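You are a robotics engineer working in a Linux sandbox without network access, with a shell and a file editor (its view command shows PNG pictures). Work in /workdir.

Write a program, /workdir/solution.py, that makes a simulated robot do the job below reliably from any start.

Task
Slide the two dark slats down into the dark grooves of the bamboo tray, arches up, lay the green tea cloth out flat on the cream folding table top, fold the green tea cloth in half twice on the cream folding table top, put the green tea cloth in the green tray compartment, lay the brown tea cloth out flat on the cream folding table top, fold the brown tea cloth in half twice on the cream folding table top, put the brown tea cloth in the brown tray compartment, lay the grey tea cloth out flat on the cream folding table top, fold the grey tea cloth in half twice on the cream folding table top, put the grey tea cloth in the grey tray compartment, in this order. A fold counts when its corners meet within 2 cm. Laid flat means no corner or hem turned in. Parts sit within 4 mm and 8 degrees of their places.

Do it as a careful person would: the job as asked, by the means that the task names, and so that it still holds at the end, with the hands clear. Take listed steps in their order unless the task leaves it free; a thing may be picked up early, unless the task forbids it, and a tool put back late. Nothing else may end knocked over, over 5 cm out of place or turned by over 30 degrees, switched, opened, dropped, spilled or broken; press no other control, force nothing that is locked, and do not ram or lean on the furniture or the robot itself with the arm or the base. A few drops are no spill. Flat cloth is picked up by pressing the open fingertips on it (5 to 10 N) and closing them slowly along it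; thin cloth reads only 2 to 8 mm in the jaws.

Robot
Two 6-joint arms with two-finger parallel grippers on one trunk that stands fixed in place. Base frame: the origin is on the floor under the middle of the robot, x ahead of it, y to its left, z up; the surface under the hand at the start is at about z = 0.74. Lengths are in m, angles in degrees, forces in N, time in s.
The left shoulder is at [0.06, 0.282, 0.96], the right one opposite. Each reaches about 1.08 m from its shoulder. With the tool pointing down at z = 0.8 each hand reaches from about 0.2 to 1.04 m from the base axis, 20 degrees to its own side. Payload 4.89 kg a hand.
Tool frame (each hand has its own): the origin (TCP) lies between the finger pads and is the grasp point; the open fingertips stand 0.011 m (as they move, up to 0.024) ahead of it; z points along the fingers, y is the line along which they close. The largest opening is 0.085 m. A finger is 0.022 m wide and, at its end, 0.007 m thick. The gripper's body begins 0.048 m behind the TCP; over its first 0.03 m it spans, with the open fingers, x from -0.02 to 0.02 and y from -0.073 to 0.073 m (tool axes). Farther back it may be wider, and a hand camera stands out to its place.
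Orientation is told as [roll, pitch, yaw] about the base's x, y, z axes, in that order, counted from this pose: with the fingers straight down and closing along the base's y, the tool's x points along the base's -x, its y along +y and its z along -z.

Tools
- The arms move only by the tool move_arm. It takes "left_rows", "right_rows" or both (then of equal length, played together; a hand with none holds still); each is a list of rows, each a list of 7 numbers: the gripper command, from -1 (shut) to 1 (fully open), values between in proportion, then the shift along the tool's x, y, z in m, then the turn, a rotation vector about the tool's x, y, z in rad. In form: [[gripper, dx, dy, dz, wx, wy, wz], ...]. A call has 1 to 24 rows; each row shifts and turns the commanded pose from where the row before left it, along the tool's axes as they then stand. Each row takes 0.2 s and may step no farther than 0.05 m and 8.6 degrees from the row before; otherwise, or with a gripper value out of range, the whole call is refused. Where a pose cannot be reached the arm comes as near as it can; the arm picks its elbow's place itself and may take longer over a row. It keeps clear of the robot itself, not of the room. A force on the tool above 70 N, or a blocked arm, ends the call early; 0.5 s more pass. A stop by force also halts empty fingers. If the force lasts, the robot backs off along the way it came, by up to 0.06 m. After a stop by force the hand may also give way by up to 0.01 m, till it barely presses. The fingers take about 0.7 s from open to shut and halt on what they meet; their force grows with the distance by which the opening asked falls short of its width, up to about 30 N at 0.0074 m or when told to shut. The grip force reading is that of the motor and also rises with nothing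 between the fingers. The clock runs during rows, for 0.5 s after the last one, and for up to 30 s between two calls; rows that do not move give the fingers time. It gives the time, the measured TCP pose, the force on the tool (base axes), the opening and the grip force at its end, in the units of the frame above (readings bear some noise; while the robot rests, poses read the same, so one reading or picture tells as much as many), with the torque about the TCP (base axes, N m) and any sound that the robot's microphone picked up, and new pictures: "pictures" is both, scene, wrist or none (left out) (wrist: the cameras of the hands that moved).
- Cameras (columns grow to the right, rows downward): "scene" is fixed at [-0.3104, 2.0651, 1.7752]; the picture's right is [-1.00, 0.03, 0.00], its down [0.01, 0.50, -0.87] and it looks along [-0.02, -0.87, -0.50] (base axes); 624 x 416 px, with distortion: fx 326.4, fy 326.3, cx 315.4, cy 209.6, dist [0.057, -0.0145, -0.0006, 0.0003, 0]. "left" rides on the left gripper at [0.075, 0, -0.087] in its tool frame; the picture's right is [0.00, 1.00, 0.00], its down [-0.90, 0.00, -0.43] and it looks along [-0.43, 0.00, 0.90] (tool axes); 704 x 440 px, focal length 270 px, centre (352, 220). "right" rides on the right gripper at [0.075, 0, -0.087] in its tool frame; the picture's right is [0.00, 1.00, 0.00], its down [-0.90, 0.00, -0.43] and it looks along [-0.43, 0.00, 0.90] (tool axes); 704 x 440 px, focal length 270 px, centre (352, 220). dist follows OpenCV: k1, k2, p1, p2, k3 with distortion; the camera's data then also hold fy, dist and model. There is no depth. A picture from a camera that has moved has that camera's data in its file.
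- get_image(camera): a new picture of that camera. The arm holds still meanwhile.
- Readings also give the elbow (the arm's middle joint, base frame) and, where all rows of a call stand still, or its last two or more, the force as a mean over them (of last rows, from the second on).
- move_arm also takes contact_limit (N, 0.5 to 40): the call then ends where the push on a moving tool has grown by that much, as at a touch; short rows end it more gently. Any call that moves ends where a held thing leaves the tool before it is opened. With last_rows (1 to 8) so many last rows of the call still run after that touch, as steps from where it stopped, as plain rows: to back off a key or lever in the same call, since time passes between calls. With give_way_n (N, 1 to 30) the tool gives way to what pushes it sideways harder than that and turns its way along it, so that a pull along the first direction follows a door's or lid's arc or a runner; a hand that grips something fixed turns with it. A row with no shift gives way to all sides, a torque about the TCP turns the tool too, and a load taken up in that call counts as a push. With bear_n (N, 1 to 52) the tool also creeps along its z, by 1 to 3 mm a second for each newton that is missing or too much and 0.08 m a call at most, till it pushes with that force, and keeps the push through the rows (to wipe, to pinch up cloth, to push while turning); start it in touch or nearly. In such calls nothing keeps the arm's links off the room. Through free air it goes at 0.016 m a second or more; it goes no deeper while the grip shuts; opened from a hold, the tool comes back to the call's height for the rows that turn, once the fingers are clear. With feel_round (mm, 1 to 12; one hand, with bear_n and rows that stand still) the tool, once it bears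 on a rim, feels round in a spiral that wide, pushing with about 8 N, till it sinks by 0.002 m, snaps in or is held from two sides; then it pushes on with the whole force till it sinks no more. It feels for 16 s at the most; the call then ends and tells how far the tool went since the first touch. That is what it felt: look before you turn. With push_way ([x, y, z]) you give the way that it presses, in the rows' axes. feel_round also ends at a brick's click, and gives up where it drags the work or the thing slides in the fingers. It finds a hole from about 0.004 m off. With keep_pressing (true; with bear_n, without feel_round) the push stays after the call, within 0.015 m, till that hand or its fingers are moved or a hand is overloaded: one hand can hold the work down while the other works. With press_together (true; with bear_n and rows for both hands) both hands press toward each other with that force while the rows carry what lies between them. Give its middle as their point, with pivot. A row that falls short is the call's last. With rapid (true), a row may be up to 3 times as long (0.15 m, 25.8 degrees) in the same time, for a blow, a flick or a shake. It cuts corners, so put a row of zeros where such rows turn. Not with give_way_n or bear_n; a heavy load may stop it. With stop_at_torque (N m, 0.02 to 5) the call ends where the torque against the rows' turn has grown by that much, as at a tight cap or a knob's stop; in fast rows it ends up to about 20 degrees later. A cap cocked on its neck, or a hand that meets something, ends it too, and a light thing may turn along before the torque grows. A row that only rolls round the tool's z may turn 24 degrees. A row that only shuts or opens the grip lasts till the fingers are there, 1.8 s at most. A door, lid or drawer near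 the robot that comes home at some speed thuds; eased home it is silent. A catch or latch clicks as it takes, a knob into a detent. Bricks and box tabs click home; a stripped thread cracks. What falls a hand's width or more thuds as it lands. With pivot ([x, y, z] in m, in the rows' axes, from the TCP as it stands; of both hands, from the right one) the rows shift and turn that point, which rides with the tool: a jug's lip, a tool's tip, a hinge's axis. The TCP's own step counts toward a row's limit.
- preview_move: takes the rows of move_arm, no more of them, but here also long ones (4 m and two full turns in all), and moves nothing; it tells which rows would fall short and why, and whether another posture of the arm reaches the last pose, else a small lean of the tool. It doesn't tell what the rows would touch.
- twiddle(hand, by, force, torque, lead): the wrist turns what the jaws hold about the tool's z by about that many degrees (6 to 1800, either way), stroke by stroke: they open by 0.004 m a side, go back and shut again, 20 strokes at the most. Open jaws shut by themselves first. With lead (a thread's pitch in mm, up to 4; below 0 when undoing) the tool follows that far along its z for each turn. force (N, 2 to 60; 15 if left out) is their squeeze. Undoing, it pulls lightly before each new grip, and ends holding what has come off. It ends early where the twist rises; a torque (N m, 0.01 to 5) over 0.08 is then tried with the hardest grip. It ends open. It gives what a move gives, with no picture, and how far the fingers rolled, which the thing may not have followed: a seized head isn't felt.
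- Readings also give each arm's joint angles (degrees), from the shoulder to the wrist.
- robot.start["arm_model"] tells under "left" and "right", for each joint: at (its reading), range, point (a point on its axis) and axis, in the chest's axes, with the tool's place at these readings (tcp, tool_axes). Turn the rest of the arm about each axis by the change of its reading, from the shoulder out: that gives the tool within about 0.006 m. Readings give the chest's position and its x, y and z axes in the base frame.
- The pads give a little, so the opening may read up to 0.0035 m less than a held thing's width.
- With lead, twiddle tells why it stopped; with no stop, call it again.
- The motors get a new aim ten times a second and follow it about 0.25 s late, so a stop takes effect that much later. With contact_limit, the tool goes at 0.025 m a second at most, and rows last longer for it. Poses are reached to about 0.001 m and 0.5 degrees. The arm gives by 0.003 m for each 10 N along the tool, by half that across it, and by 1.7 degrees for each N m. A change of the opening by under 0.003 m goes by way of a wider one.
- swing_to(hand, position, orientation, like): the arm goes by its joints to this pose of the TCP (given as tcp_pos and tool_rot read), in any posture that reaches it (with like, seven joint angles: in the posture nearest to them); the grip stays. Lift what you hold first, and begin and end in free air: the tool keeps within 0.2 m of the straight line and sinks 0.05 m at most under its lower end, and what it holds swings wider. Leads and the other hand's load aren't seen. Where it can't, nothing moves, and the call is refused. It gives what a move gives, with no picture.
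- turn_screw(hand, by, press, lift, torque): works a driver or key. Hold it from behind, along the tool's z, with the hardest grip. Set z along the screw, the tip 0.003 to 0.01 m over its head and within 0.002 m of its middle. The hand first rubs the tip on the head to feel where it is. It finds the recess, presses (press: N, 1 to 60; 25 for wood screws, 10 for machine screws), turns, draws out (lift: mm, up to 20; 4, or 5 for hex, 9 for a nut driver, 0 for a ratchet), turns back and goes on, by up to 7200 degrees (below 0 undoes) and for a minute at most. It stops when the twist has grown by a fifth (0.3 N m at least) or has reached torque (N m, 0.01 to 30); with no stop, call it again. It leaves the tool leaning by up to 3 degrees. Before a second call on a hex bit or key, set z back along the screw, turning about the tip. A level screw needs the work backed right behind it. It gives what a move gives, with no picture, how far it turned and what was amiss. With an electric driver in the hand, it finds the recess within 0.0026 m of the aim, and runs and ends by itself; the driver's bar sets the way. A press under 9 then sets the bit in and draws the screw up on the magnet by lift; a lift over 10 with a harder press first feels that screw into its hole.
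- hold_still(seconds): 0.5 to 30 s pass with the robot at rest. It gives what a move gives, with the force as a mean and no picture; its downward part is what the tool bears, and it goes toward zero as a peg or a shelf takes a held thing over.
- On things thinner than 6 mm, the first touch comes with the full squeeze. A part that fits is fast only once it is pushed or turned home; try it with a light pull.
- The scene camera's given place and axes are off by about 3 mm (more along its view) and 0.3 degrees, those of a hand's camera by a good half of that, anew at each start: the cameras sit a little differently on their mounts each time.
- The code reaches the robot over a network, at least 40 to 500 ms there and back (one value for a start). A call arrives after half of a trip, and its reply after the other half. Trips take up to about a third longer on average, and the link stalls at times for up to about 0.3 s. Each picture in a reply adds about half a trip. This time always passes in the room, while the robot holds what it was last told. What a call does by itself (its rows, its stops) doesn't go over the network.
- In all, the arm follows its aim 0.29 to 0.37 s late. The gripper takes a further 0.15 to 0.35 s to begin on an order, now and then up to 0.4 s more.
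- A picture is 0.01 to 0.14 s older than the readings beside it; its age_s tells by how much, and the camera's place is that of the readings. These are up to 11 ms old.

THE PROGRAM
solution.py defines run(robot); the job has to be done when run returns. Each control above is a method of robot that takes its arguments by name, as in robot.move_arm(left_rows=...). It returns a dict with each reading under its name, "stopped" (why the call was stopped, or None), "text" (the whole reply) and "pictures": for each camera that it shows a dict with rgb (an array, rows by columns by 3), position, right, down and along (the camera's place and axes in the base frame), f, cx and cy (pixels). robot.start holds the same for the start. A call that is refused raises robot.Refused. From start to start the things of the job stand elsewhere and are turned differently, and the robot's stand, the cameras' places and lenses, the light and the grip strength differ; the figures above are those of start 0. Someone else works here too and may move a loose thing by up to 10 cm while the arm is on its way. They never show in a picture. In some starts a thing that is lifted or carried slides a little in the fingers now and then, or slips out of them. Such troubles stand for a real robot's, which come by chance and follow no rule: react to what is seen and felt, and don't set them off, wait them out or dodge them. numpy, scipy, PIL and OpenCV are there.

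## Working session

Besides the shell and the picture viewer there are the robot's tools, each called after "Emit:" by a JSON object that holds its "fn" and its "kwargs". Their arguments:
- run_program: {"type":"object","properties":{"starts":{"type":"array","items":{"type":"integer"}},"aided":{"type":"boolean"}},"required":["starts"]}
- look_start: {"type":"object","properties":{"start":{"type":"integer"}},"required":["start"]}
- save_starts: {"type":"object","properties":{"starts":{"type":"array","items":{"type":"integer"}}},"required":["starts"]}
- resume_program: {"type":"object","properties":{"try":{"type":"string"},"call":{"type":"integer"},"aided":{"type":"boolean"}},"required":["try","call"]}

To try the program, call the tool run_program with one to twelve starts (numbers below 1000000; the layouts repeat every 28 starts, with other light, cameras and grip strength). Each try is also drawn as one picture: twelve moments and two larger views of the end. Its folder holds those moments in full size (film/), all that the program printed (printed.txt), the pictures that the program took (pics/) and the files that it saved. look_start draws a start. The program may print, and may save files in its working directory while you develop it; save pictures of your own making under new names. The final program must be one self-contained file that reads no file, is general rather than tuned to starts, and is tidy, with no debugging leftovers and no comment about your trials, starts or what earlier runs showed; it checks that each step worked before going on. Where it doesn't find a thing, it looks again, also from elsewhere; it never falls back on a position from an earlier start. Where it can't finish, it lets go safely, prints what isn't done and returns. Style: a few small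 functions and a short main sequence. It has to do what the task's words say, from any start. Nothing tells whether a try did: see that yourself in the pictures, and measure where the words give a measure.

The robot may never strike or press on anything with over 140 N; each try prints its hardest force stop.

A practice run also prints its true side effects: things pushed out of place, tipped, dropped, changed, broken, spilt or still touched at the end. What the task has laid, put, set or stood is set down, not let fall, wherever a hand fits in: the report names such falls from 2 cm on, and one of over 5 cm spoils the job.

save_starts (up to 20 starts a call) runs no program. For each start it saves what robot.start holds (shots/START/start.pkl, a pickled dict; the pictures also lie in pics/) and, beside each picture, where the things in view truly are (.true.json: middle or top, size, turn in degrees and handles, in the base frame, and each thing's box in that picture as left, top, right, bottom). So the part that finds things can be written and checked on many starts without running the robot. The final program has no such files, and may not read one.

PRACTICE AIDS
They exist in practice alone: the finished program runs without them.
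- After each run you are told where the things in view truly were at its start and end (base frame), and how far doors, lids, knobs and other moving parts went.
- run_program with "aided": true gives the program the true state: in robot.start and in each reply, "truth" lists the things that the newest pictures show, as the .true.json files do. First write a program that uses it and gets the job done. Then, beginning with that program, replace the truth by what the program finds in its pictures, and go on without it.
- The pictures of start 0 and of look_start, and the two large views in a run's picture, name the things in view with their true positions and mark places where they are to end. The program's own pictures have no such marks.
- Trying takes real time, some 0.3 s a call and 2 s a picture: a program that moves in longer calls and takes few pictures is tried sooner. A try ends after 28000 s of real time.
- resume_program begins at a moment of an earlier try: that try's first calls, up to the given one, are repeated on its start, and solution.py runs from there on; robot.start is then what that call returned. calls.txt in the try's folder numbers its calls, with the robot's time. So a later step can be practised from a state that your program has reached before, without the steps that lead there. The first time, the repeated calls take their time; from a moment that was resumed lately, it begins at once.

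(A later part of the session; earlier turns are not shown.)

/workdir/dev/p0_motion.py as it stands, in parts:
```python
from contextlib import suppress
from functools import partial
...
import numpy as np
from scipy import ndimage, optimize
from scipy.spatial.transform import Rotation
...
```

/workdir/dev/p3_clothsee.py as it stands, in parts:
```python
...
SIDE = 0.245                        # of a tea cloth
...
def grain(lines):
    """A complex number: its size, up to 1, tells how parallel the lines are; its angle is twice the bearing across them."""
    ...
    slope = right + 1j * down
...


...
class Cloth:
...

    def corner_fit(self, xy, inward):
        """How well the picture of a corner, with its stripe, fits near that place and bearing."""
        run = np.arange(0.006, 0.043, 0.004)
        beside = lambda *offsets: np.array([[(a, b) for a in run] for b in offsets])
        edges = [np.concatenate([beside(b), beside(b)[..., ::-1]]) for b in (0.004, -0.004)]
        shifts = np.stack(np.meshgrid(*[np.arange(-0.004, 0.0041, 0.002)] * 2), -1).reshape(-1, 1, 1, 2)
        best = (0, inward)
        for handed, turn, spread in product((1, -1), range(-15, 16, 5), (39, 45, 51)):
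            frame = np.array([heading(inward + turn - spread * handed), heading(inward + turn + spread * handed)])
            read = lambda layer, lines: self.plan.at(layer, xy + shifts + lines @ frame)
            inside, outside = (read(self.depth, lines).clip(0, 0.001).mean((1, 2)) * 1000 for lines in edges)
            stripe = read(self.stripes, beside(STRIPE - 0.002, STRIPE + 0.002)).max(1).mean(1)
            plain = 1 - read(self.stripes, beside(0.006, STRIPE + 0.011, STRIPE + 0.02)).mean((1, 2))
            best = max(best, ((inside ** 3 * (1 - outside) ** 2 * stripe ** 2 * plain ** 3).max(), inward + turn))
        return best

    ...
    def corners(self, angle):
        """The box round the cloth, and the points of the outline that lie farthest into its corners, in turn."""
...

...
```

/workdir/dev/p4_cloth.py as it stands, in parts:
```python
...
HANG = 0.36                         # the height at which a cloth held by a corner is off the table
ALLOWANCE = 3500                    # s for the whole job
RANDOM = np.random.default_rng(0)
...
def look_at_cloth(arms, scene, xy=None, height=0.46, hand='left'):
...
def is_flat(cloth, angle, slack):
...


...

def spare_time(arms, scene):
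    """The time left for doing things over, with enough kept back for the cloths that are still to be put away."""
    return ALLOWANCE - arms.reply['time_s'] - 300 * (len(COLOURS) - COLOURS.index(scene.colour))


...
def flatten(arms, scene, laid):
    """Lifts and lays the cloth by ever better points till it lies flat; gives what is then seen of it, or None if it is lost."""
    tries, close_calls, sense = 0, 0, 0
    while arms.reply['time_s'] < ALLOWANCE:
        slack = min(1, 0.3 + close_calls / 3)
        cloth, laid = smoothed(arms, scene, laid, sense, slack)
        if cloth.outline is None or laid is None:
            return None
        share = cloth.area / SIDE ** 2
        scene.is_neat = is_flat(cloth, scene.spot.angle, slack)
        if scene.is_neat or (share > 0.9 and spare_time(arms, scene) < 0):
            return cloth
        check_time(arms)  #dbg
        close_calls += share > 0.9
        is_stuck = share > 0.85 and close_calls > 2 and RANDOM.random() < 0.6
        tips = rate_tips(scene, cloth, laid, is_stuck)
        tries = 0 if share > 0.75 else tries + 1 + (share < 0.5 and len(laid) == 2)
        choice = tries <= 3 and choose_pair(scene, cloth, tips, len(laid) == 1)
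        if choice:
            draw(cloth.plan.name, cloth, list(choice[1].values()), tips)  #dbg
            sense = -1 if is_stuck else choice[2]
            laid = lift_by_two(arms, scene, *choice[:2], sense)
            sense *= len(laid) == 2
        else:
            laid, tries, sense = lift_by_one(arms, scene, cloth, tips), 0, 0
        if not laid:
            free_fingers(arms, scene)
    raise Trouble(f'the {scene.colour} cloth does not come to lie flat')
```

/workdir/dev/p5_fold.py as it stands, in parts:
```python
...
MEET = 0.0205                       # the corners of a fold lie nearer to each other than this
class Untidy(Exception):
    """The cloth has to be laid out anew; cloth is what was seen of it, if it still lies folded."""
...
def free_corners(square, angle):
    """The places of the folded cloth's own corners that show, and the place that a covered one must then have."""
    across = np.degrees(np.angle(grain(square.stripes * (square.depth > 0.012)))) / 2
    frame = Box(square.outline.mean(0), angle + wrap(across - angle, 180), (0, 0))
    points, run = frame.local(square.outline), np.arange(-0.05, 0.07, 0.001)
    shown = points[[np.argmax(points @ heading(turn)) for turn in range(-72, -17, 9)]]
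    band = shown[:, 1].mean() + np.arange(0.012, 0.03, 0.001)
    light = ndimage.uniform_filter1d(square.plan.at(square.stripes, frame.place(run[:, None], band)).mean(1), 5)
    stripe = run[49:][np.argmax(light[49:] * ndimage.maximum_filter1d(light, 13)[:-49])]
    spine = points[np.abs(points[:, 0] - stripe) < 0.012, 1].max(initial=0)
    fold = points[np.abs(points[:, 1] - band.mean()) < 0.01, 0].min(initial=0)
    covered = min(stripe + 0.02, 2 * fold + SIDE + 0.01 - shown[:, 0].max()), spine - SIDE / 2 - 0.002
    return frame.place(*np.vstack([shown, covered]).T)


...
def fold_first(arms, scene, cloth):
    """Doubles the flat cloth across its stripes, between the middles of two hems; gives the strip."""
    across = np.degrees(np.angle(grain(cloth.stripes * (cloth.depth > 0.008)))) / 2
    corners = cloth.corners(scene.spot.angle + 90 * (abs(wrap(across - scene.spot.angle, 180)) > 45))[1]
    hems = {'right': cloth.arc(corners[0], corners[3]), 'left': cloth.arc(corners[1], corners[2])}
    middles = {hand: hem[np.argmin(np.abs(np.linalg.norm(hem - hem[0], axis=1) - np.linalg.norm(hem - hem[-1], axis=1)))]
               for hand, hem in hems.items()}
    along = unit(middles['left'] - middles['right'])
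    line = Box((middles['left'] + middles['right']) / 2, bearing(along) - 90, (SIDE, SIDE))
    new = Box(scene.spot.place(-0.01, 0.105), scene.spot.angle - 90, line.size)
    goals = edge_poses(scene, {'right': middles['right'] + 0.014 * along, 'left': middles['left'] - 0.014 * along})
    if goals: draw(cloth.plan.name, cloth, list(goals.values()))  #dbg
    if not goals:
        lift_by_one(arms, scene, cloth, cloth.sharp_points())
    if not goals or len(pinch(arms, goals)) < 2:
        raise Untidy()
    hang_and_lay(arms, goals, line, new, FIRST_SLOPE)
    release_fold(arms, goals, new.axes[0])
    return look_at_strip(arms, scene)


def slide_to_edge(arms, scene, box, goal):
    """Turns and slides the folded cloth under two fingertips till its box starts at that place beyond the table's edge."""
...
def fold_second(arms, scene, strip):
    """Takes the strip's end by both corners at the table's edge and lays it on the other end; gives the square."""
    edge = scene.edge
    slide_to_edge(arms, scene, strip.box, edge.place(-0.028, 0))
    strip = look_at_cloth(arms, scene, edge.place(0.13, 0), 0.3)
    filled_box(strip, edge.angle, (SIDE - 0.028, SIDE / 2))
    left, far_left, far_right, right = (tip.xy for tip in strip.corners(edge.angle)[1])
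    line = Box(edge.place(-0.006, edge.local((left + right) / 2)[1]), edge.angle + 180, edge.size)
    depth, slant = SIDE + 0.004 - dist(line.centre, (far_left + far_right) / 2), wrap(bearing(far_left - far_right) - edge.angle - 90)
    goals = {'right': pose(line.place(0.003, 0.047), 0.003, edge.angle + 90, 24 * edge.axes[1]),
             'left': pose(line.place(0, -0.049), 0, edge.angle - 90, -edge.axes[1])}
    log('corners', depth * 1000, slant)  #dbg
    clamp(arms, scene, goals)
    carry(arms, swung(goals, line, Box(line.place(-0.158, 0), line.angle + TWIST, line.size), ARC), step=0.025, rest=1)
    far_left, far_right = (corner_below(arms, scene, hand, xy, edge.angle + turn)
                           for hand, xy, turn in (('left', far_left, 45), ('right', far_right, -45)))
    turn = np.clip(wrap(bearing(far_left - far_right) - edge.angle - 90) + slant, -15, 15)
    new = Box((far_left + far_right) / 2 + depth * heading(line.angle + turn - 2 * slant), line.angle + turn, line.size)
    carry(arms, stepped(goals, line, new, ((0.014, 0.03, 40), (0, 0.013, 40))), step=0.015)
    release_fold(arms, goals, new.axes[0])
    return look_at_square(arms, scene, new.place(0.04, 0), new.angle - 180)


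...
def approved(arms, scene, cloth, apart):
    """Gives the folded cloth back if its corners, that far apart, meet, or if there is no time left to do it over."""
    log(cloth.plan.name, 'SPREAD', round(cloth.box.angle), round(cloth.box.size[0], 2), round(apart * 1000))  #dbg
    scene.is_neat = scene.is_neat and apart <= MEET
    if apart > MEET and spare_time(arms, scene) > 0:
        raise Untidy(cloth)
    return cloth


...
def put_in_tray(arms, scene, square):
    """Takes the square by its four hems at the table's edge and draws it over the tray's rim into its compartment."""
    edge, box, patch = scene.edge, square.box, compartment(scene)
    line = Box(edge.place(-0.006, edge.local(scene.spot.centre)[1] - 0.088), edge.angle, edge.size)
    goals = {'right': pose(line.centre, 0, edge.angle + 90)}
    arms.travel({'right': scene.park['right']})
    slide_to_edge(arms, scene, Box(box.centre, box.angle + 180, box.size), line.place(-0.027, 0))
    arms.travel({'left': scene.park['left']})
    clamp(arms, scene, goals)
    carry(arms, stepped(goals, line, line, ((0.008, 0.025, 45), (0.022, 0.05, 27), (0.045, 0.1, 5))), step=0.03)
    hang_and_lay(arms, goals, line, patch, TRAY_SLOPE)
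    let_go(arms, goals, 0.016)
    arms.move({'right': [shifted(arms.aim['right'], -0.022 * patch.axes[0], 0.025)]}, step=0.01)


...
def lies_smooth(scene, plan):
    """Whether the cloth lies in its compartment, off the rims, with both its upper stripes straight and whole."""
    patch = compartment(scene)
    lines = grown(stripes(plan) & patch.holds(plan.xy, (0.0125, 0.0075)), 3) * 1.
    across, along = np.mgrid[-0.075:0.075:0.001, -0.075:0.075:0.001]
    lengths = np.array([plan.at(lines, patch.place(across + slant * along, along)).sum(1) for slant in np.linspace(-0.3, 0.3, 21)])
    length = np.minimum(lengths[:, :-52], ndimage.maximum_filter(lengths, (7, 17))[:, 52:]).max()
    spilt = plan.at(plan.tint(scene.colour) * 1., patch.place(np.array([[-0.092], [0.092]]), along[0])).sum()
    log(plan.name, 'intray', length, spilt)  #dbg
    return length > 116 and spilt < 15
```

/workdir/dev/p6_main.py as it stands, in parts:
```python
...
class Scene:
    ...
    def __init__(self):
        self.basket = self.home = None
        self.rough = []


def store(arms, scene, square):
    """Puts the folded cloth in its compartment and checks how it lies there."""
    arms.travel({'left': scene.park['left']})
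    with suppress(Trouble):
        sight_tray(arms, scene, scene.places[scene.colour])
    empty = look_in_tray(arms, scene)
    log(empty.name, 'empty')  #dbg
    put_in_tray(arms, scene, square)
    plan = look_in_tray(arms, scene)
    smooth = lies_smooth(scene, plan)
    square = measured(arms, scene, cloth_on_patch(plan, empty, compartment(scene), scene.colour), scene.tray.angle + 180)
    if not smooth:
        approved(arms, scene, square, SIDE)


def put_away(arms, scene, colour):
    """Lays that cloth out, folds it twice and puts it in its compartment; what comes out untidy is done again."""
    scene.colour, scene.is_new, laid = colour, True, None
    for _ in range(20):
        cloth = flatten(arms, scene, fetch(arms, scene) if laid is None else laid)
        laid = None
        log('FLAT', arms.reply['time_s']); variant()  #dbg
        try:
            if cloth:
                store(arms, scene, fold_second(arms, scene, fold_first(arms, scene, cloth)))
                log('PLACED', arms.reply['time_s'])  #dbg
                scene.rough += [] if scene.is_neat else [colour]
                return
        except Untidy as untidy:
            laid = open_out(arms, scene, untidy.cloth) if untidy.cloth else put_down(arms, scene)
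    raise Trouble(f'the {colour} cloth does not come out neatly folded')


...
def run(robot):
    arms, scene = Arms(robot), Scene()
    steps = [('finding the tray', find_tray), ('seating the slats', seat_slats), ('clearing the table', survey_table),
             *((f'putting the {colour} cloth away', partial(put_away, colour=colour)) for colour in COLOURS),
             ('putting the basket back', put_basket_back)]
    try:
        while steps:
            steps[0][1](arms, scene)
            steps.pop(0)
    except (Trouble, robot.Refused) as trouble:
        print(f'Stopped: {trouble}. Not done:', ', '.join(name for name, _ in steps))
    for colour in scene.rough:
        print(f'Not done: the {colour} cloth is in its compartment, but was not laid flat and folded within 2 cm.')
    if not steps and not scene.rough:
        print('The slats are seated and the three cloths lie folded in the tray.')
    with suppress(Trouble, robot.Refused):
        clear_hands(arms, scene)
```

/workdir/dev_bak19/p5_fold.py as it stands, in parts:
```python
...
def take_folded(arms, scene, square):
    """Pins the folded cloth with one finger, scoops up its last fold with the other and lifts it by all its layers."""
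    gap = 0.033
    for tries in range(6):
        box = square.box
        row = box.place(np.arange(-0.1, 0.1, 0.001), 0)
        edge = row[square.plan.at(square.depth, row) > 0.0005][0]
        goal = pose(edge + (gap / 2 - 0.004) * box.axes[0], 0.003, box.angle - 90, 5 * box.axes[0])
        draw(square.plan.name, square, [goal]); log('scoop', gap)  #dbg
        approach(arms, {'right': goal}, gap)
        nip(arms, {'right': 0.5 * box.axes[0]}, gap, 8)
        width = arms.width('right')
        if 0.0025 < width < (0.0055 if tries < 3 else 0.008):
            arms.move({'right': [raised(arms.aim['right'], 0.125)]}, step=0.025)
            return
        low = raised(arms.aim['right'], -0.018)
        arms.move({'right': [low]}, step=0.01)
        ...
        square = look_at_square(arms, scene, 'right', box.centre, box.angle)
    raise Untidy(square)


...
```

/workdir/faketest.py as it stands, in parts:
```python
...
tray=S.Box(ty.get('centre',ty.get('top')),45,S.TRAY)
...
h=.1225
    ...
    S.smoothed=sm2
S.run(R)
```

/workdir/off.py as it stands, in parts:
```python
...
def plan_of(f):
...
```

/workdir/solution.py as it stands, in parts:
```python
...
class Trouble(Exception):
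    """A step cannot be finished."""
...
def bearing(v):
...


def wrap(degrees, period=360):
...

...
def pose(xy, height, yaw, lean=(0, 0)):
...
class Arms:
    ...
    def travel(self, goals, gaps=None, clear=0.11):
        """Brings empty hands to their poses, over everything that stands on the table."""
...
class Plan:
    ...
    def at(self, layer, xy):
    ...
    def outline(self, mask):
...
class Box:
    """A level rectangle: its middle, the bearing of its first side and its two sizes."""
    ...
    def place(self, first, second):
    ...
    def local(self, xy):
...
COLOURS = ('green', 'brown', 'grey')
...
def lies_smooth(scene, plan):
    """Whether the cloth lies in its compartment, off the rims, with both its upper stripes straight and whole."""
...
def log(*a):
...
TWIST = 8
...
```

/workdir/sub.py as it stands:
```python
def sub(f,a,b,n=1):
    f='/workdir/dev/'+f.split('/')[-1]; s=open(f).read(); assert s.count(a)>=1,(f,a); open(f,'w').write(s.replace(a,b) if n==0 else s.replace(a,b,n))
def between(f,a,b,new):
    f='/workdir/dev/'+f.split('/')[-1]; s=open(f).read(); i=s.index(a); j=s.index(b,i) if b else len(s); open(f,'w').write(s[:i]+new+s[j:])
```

View /workdir/v/a.jpg

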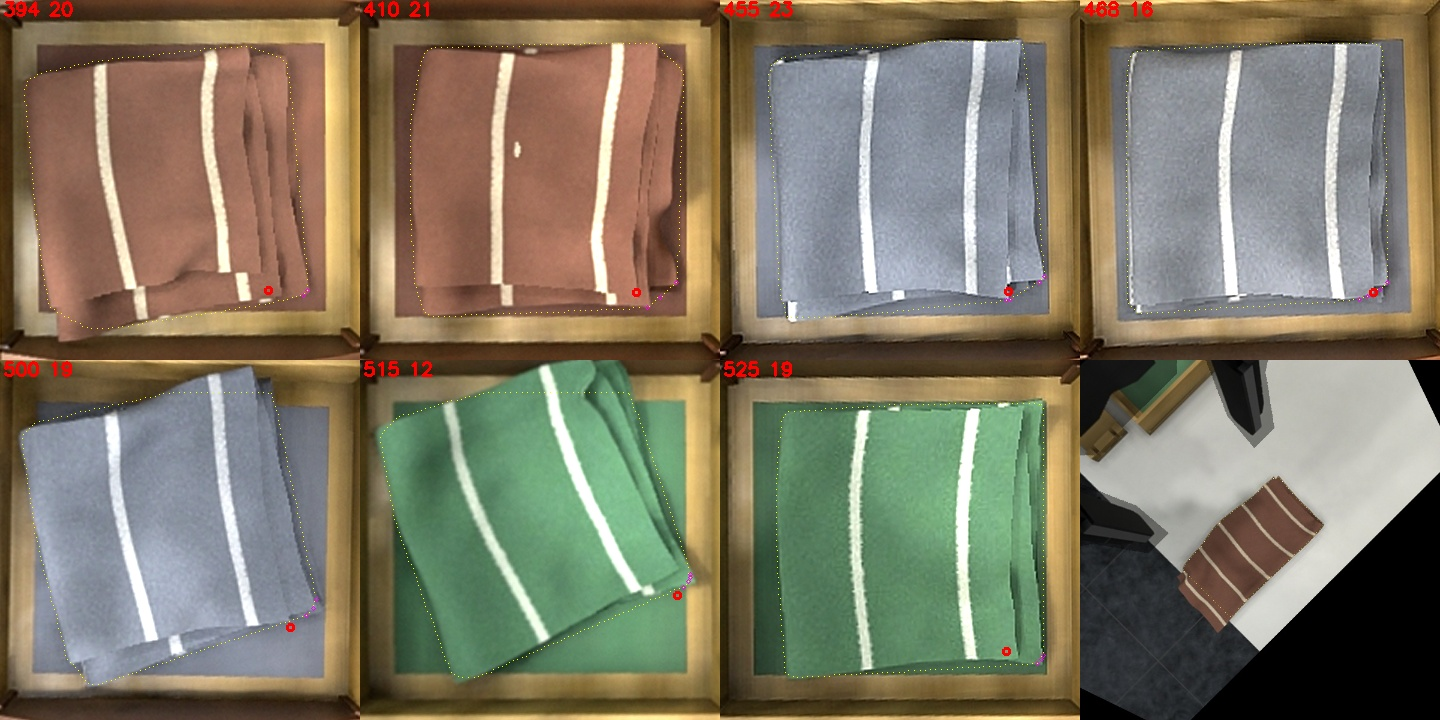

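```bash
cd /workdir; python3 - <<'E'
from sub import sub
f='dev/p5_fold.py'
sub(f,"line.angle + TWIST, line.size)","line.angle, line.size)")
sub(f,"depth, slant = SIDE + 0.004 - dist","depth, slant = SIDE - 0.003 - dist")
sub(f,"line.place(-0.158, 0)","line.place(-0.162, 0)")
sub(f,"    across = np.degrees(np.angle(grain(square.stripes * (square.depth > 0.012)))) / 2\n    frame = Box(square.outline.mean(0), angle + wrap(across - angle, 180), (0, 0))",
      "    frame = Box(square.outline.mean(0), angle + square.turn_from(angle), (0, 0))")
sub(f,"    across = np.degrees(np.angle(grain(cloth.stripes * (cloth.depth > 0.008)))) / 2\n    corners = cloth.corners(scene.spot.angle + 90 * (abs(wrap(across - scene.spot.angle, 180)) > 45))[1]",
      "    corners = cloth.corners(scene.spot.angle + 90 * (abs(cloth.turn_from(scene.spot.angle)) > 45))[1]")
sub('dev/p3_clothsee.py',"    def corner_fit(self, xy, inward):",'''    def turn_from(self, angle):
        """By how much the way across the stripes is turned from that bearing."""
        return wrap(np.degrees(np.angle(grain(self.stripes * (self.depth > 0.012)))) / 2 - angle, 180)

    def corner_fit(self, xy, inward):''')
sub(f,'''    """Gives the folded cloth back if its corners, that far apart, meet, or if there is no time left to do it over."""''',
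      '''    """Gives the folded cloth back if its corners, that far apart, meet."""''')
sub(f,'''    scene.is_neat = scene.is_neat and apart <= MEET
    if apart > MEET and spare_time(arms, scene) > 0:''','''    report(arms, scene, f'has its corners {max(0, apart) * 1000:.0f} mm apart')
    if apart > MEET:''')
sub(f,'''    line = Box(edge.place(-0.006, edge.local(scene.spot.centre)[1] - 0.088), edge.angle, edge.size)
    goals = {'right': pose(line.centre, 0, edge.angle + 90)}
    arms.travel({'right': scene.park['right']})
    slide_to_edge(arms, scene, Box(box.centre, box.angle + 180, box.size), line.place(-0.027, 0))
''','''    aside = edge.local(scene.spot.centre)[1] - 0.088
    arms.travel({'right': scene.park['right']})
    slide_to_edge(arms, scene, Box(box.centre, box.angle + 180, box.size), edge.place(-0.033, aside))
    square = look_at_cloth(arms, scene, edge.place(0.04, aside), 0.28)
    if square.outline is None:
        raise Untidy()
    turn, (inside, middle) = np.clip(square.turn_from(edge.angle), -20, 20), edge.local(square.plan.xy[square.mask].mean(0))
    aside += np.clip(middle - inside * np.tan(np.radians(turn)) - aside, -0.02, 0.02)
    line = Box(edge.place(-0.006, aside), edge.angle + turn, edge.size)
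    goals = {'right': pose(line.centre, 0, edge.angle + 90)}
''')
sub(f,"    lengths = np.array([plan.at(lines, patch.place(across + slant * along, along)).sum(1) for slant in np.linspace(-0.3, 0.3, 21)])",
      "    lengths = np.array([plan.at(lines, patch.place(across + slant * along, along)).sum(1) * np.hypot(1, slant)\n                        for slant in np.linspace(-0.48, 0.48, 33)])")
f='dev/p4_cloth.py'
sub(f,'''def spare_time(arms, scene):
    """The time left for doing things over, with enough kept back for the cloths that are still to be put away."""
    return ALLOWANCE - arms.reply['time_s'] - 300 * (len(COLOURS) - COLOURS.index(scene.colour))
''','''def report(arms, scene, news):
    print(f"{arms.reply['time_s']:.0f} s: the {scene.colour} cloth {news}.")
''')
sub(f,'''        scene.is_neat = is_flat(cloth, scene.spot.angle, slack)
        if scene.is_neat or (share > 0.9 and spare_time(arms, scene) < 0):
''','''        if is_flat(cloth, scene.spot.angle, slack):
            report(arms, scene, 'lies flat')
''')
sub(f,"raise Trouble(f'the {scene.colour} cloth does not come to lie flat')","raise Trouble('the time allowed for the job is used up')")
sub(f,"ALLOWANCE = 3500 ","ALLOWANCE = 1400 ")
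f='dev/p6_main.py'
sub(f,"        self.rough = []\n","")
sub(f,"                scene.rough += [] if scene.is_neat else [colour]\n","                report(arms, scene, 'lies folded in its compartment')\n")
sub(f,"        approved(arms, scene, square, SIDE)","        raise Untidy(square)")
sub(f,"        except Untidy as untidy:\n","        except Untidy as untidy:\n            report(arms, scene, 'is untidy and will be laid out again')\n")
sub(f,'''            steps.pop(0)
''','''            steps.pop(0)
        print('The slats are seated and the three cloths lie folded in the tray.')
''')
sub(f,'''    for colour in scene.rough:
        print(f'Not done: the {colour} cloth is in its compartment, but was not laid flat and folded within 2 cm.')
    if not steps and not scene.rough:
        print('The slats are seated and the three cloths lie folded in the tray.')
''','')
E
cat > final.sh <<'E'
#!/bin/bash
cat dev/p[0-9]*.py | grep -v '#dbg' > solution.py && python3 -m py_compile solution.py
grep -nE '\blog\(|\bkeep\(|\bdraw\(|variant|TWIST|pickle|time\.time|check_time|\.name\b|truth|open\(' solution.py
E
chmod +x final.sh; ./final.sh; python3 -m pyflakes solution.py 2>&1 | head; cd /tmp/f/000_start311; rm -f *; (timeout 100 python3 /workdir/faketest.py 1 2>&1 | head -16) ; (REDO=1 timeout 60 python3 /workdir/faketest.py 5 x 2>&1 | tail -8)
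```

```text
287:        shade = np.log((cv2.GaussianBlur(self.rgb, (0, 0), 0.7) + 3) / np.float32(white + 3))
python3.13: No module named pyflakes
175 s: the green cloth lies flat.
210 s: the green cloth has its corners 0 mm apart.
246 s: the green cloth has its corners 27 mm apart.
246 s: the green cloth is untidy and will be laid out again.
410 s: the green cloth lies flat.
445 s: the green cloth has its corners 0 mm apart.
482 s: the green cloth has its corners 27 mm apart.
482 s: the green cloth is untidy and will be laid out again.
646 s: the green cloth lies flat.
681 s: the green cloth has its corners 0 mm apart.
717 s: the green cloth has its corners 27 mm apart.
717 s: the green cloth is untidy and will be laid out again.
881 s: the green cloth lies flat.
916 s: the green cloth has its corners 0 mm apart.
952 s: the green cloth has its corners 27 mm apart.
952 s: the green cloth is untidy and will be laid out again.
824 s: the green cloth lies flat.
941 s: the green cloth has its corners 0 mm apart.
977 s: the green cloth has its corners 27 mm apart.
977 s: the green cloth is untidy and will be laid out again.
1141 s: the green cloth lies flat.
1258 s: the green cloth has its corners 50 mm apart.
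1258 s: the green cloth is untidy and will be laid out again.
Stopped: the time allowed for the job is used up. Not done: putting the green cloth away, putting the brown cloth away, putting the grey cloth away, putting the basket back
```

```bash
cd /workdir; sed -i 's/^S.run(R)/S.MEET=0.04; S.ALLOWANCE=4000; S.run(R)/' faketest.py; cd /tmp/f/000_start311; (timeout 100 python3 /workdir/faketest.py 1 2>&1 | tail -7) ; (REDO=1 timeout 60 python3 /workdir/faketest.py 5 2>&1 | grep -c .;  REDO=1 timeout 60 python3 /workdir/faketest.py 14 2>&1 | tail -2); cd /workdir; python3 - <<'E'
from off import *
import re, solution as F, ast
os.chdir('/tmp/o')
for d in sorted(glob.glob('/workdir/runs/032_*')):
    L=open(d+'/log.txt').read(); m=re.search(r'(k\d+_right) intray',L)
    if not m: continue
    col=re.search(r"VAR \d \('(\w+)",L).group(1)
    plan,dd=plan_of(f'{d}/{m.group(1)}.pkl')
    print(d[-3:],F.lies_smooth(types.SimpleNamespace(tray=F.Box(dd['args'][0],45,F.TRAY),places={col:0},colour=col),plan),end='; ')
src=open('/workdir/solution.py').read(); T=ast.parse(src)
names=[n.name for n in ast.walk(T) if isinstance(n,(ast.FunctionDef,ast.ClassDef))]+[t.id for n in T.body if isinstance(n,ast.Assign) for t in n.targets if isinstance(t,ast.Name)]+[a.name for n in T.body if isinstance(n,ast.ImportFrom) for a in n.names]
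print('unused',[n for n in names if len(re.findall(r'\b'+n+r'\b',src))<2])
import builtins
stored={n.id for n in ast.walk(T) if isinstance(n,ast.Name) and isinstance(n.ctx,ast.Store)}|{a.arg for a in ast.walk(T) if isinstance(a,ast.arg)}|set(dir(F))|set(dir(builtins))|{h.name for h in ast.walk(T) if isinstance(h,ast.ExceptHandler)}|set(names)
print('undefined',{n.id for n in ast.walk(T) if isinstance(n,ast.Name)}-stored)
E
wc -l solution.py
```

```text
598 s: the brown cloth lies folded in its compartment.
771 s: the grey cloth lies flat.
806 s: the grey cloth has its corners 0 mm apart.
842 s: the grey cloth has its corners 28 mm apart.
900 s: the grey cloth has its corners 30 mm apart.
900 s: the grey cloth lies folded in its compartment.
The slats are seated and the three cloths lie folded in the tray.
31
1842 s: the grey cloth lies folded in its compartment.
The slats are seated and the three cloths lie folded in the tray.
394 True; 410 True; 455 True; 468 True; 479 False; 500 True; 515 True; 525 True; unused ['optimize']
undefined set()
1665 solution.py
```

```bash
cd /workdir; python3 - <<'E'
from sub import sub
sub('dev/p0_motion.py',"from scipy import ndimage, optimize","from scipy import ndimage")
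sub('dev/p0_motion.py',"from contextlib import suppress",'"""Seats two slats in a bamboo tray, then lays out, folds and puts away three tea cloths."""\nimport time\nfrom contextlib import suppress')
sub('dev/p4_cloth.py',"ALLOWANCE = 1400                    # s for the whole job","ALLOWANCE = 5600                    # s of real time, after which no cloth is laid out any more")
sub('dev/p4_cloth.py',"while arms.reply['time_s'] < ALLOWANCE:","while time.time() < scene.deadline:")
sub('dev/p6_main.py',"        self.basket = self.home = None\n","        self.basket = self.home = None\n        self.deadline = time.time() + ALLOWANCE\n")
E
./final.sh; cd /tmp/f/000_start311; (timeout 100 python3 /workdir/faketest.py 2 2>&1 | tail -2); cd /workdir; cp solution.py sol_033.py; cp -r dev dev_bak22
```

```text
289:        shade = np.log((cv2.GaussianBlur(self.rgb, (0, 0), 0.7) + 3) / np.float32(white + 3))
1300:    while time.time() < scene.deadline:
1594:        self.deadline = time.time() + ALLOWANCE
892 s: the grey cloth lies folded in its compartment.
The slats are seated and the three cloths lie folded in the tray.
```

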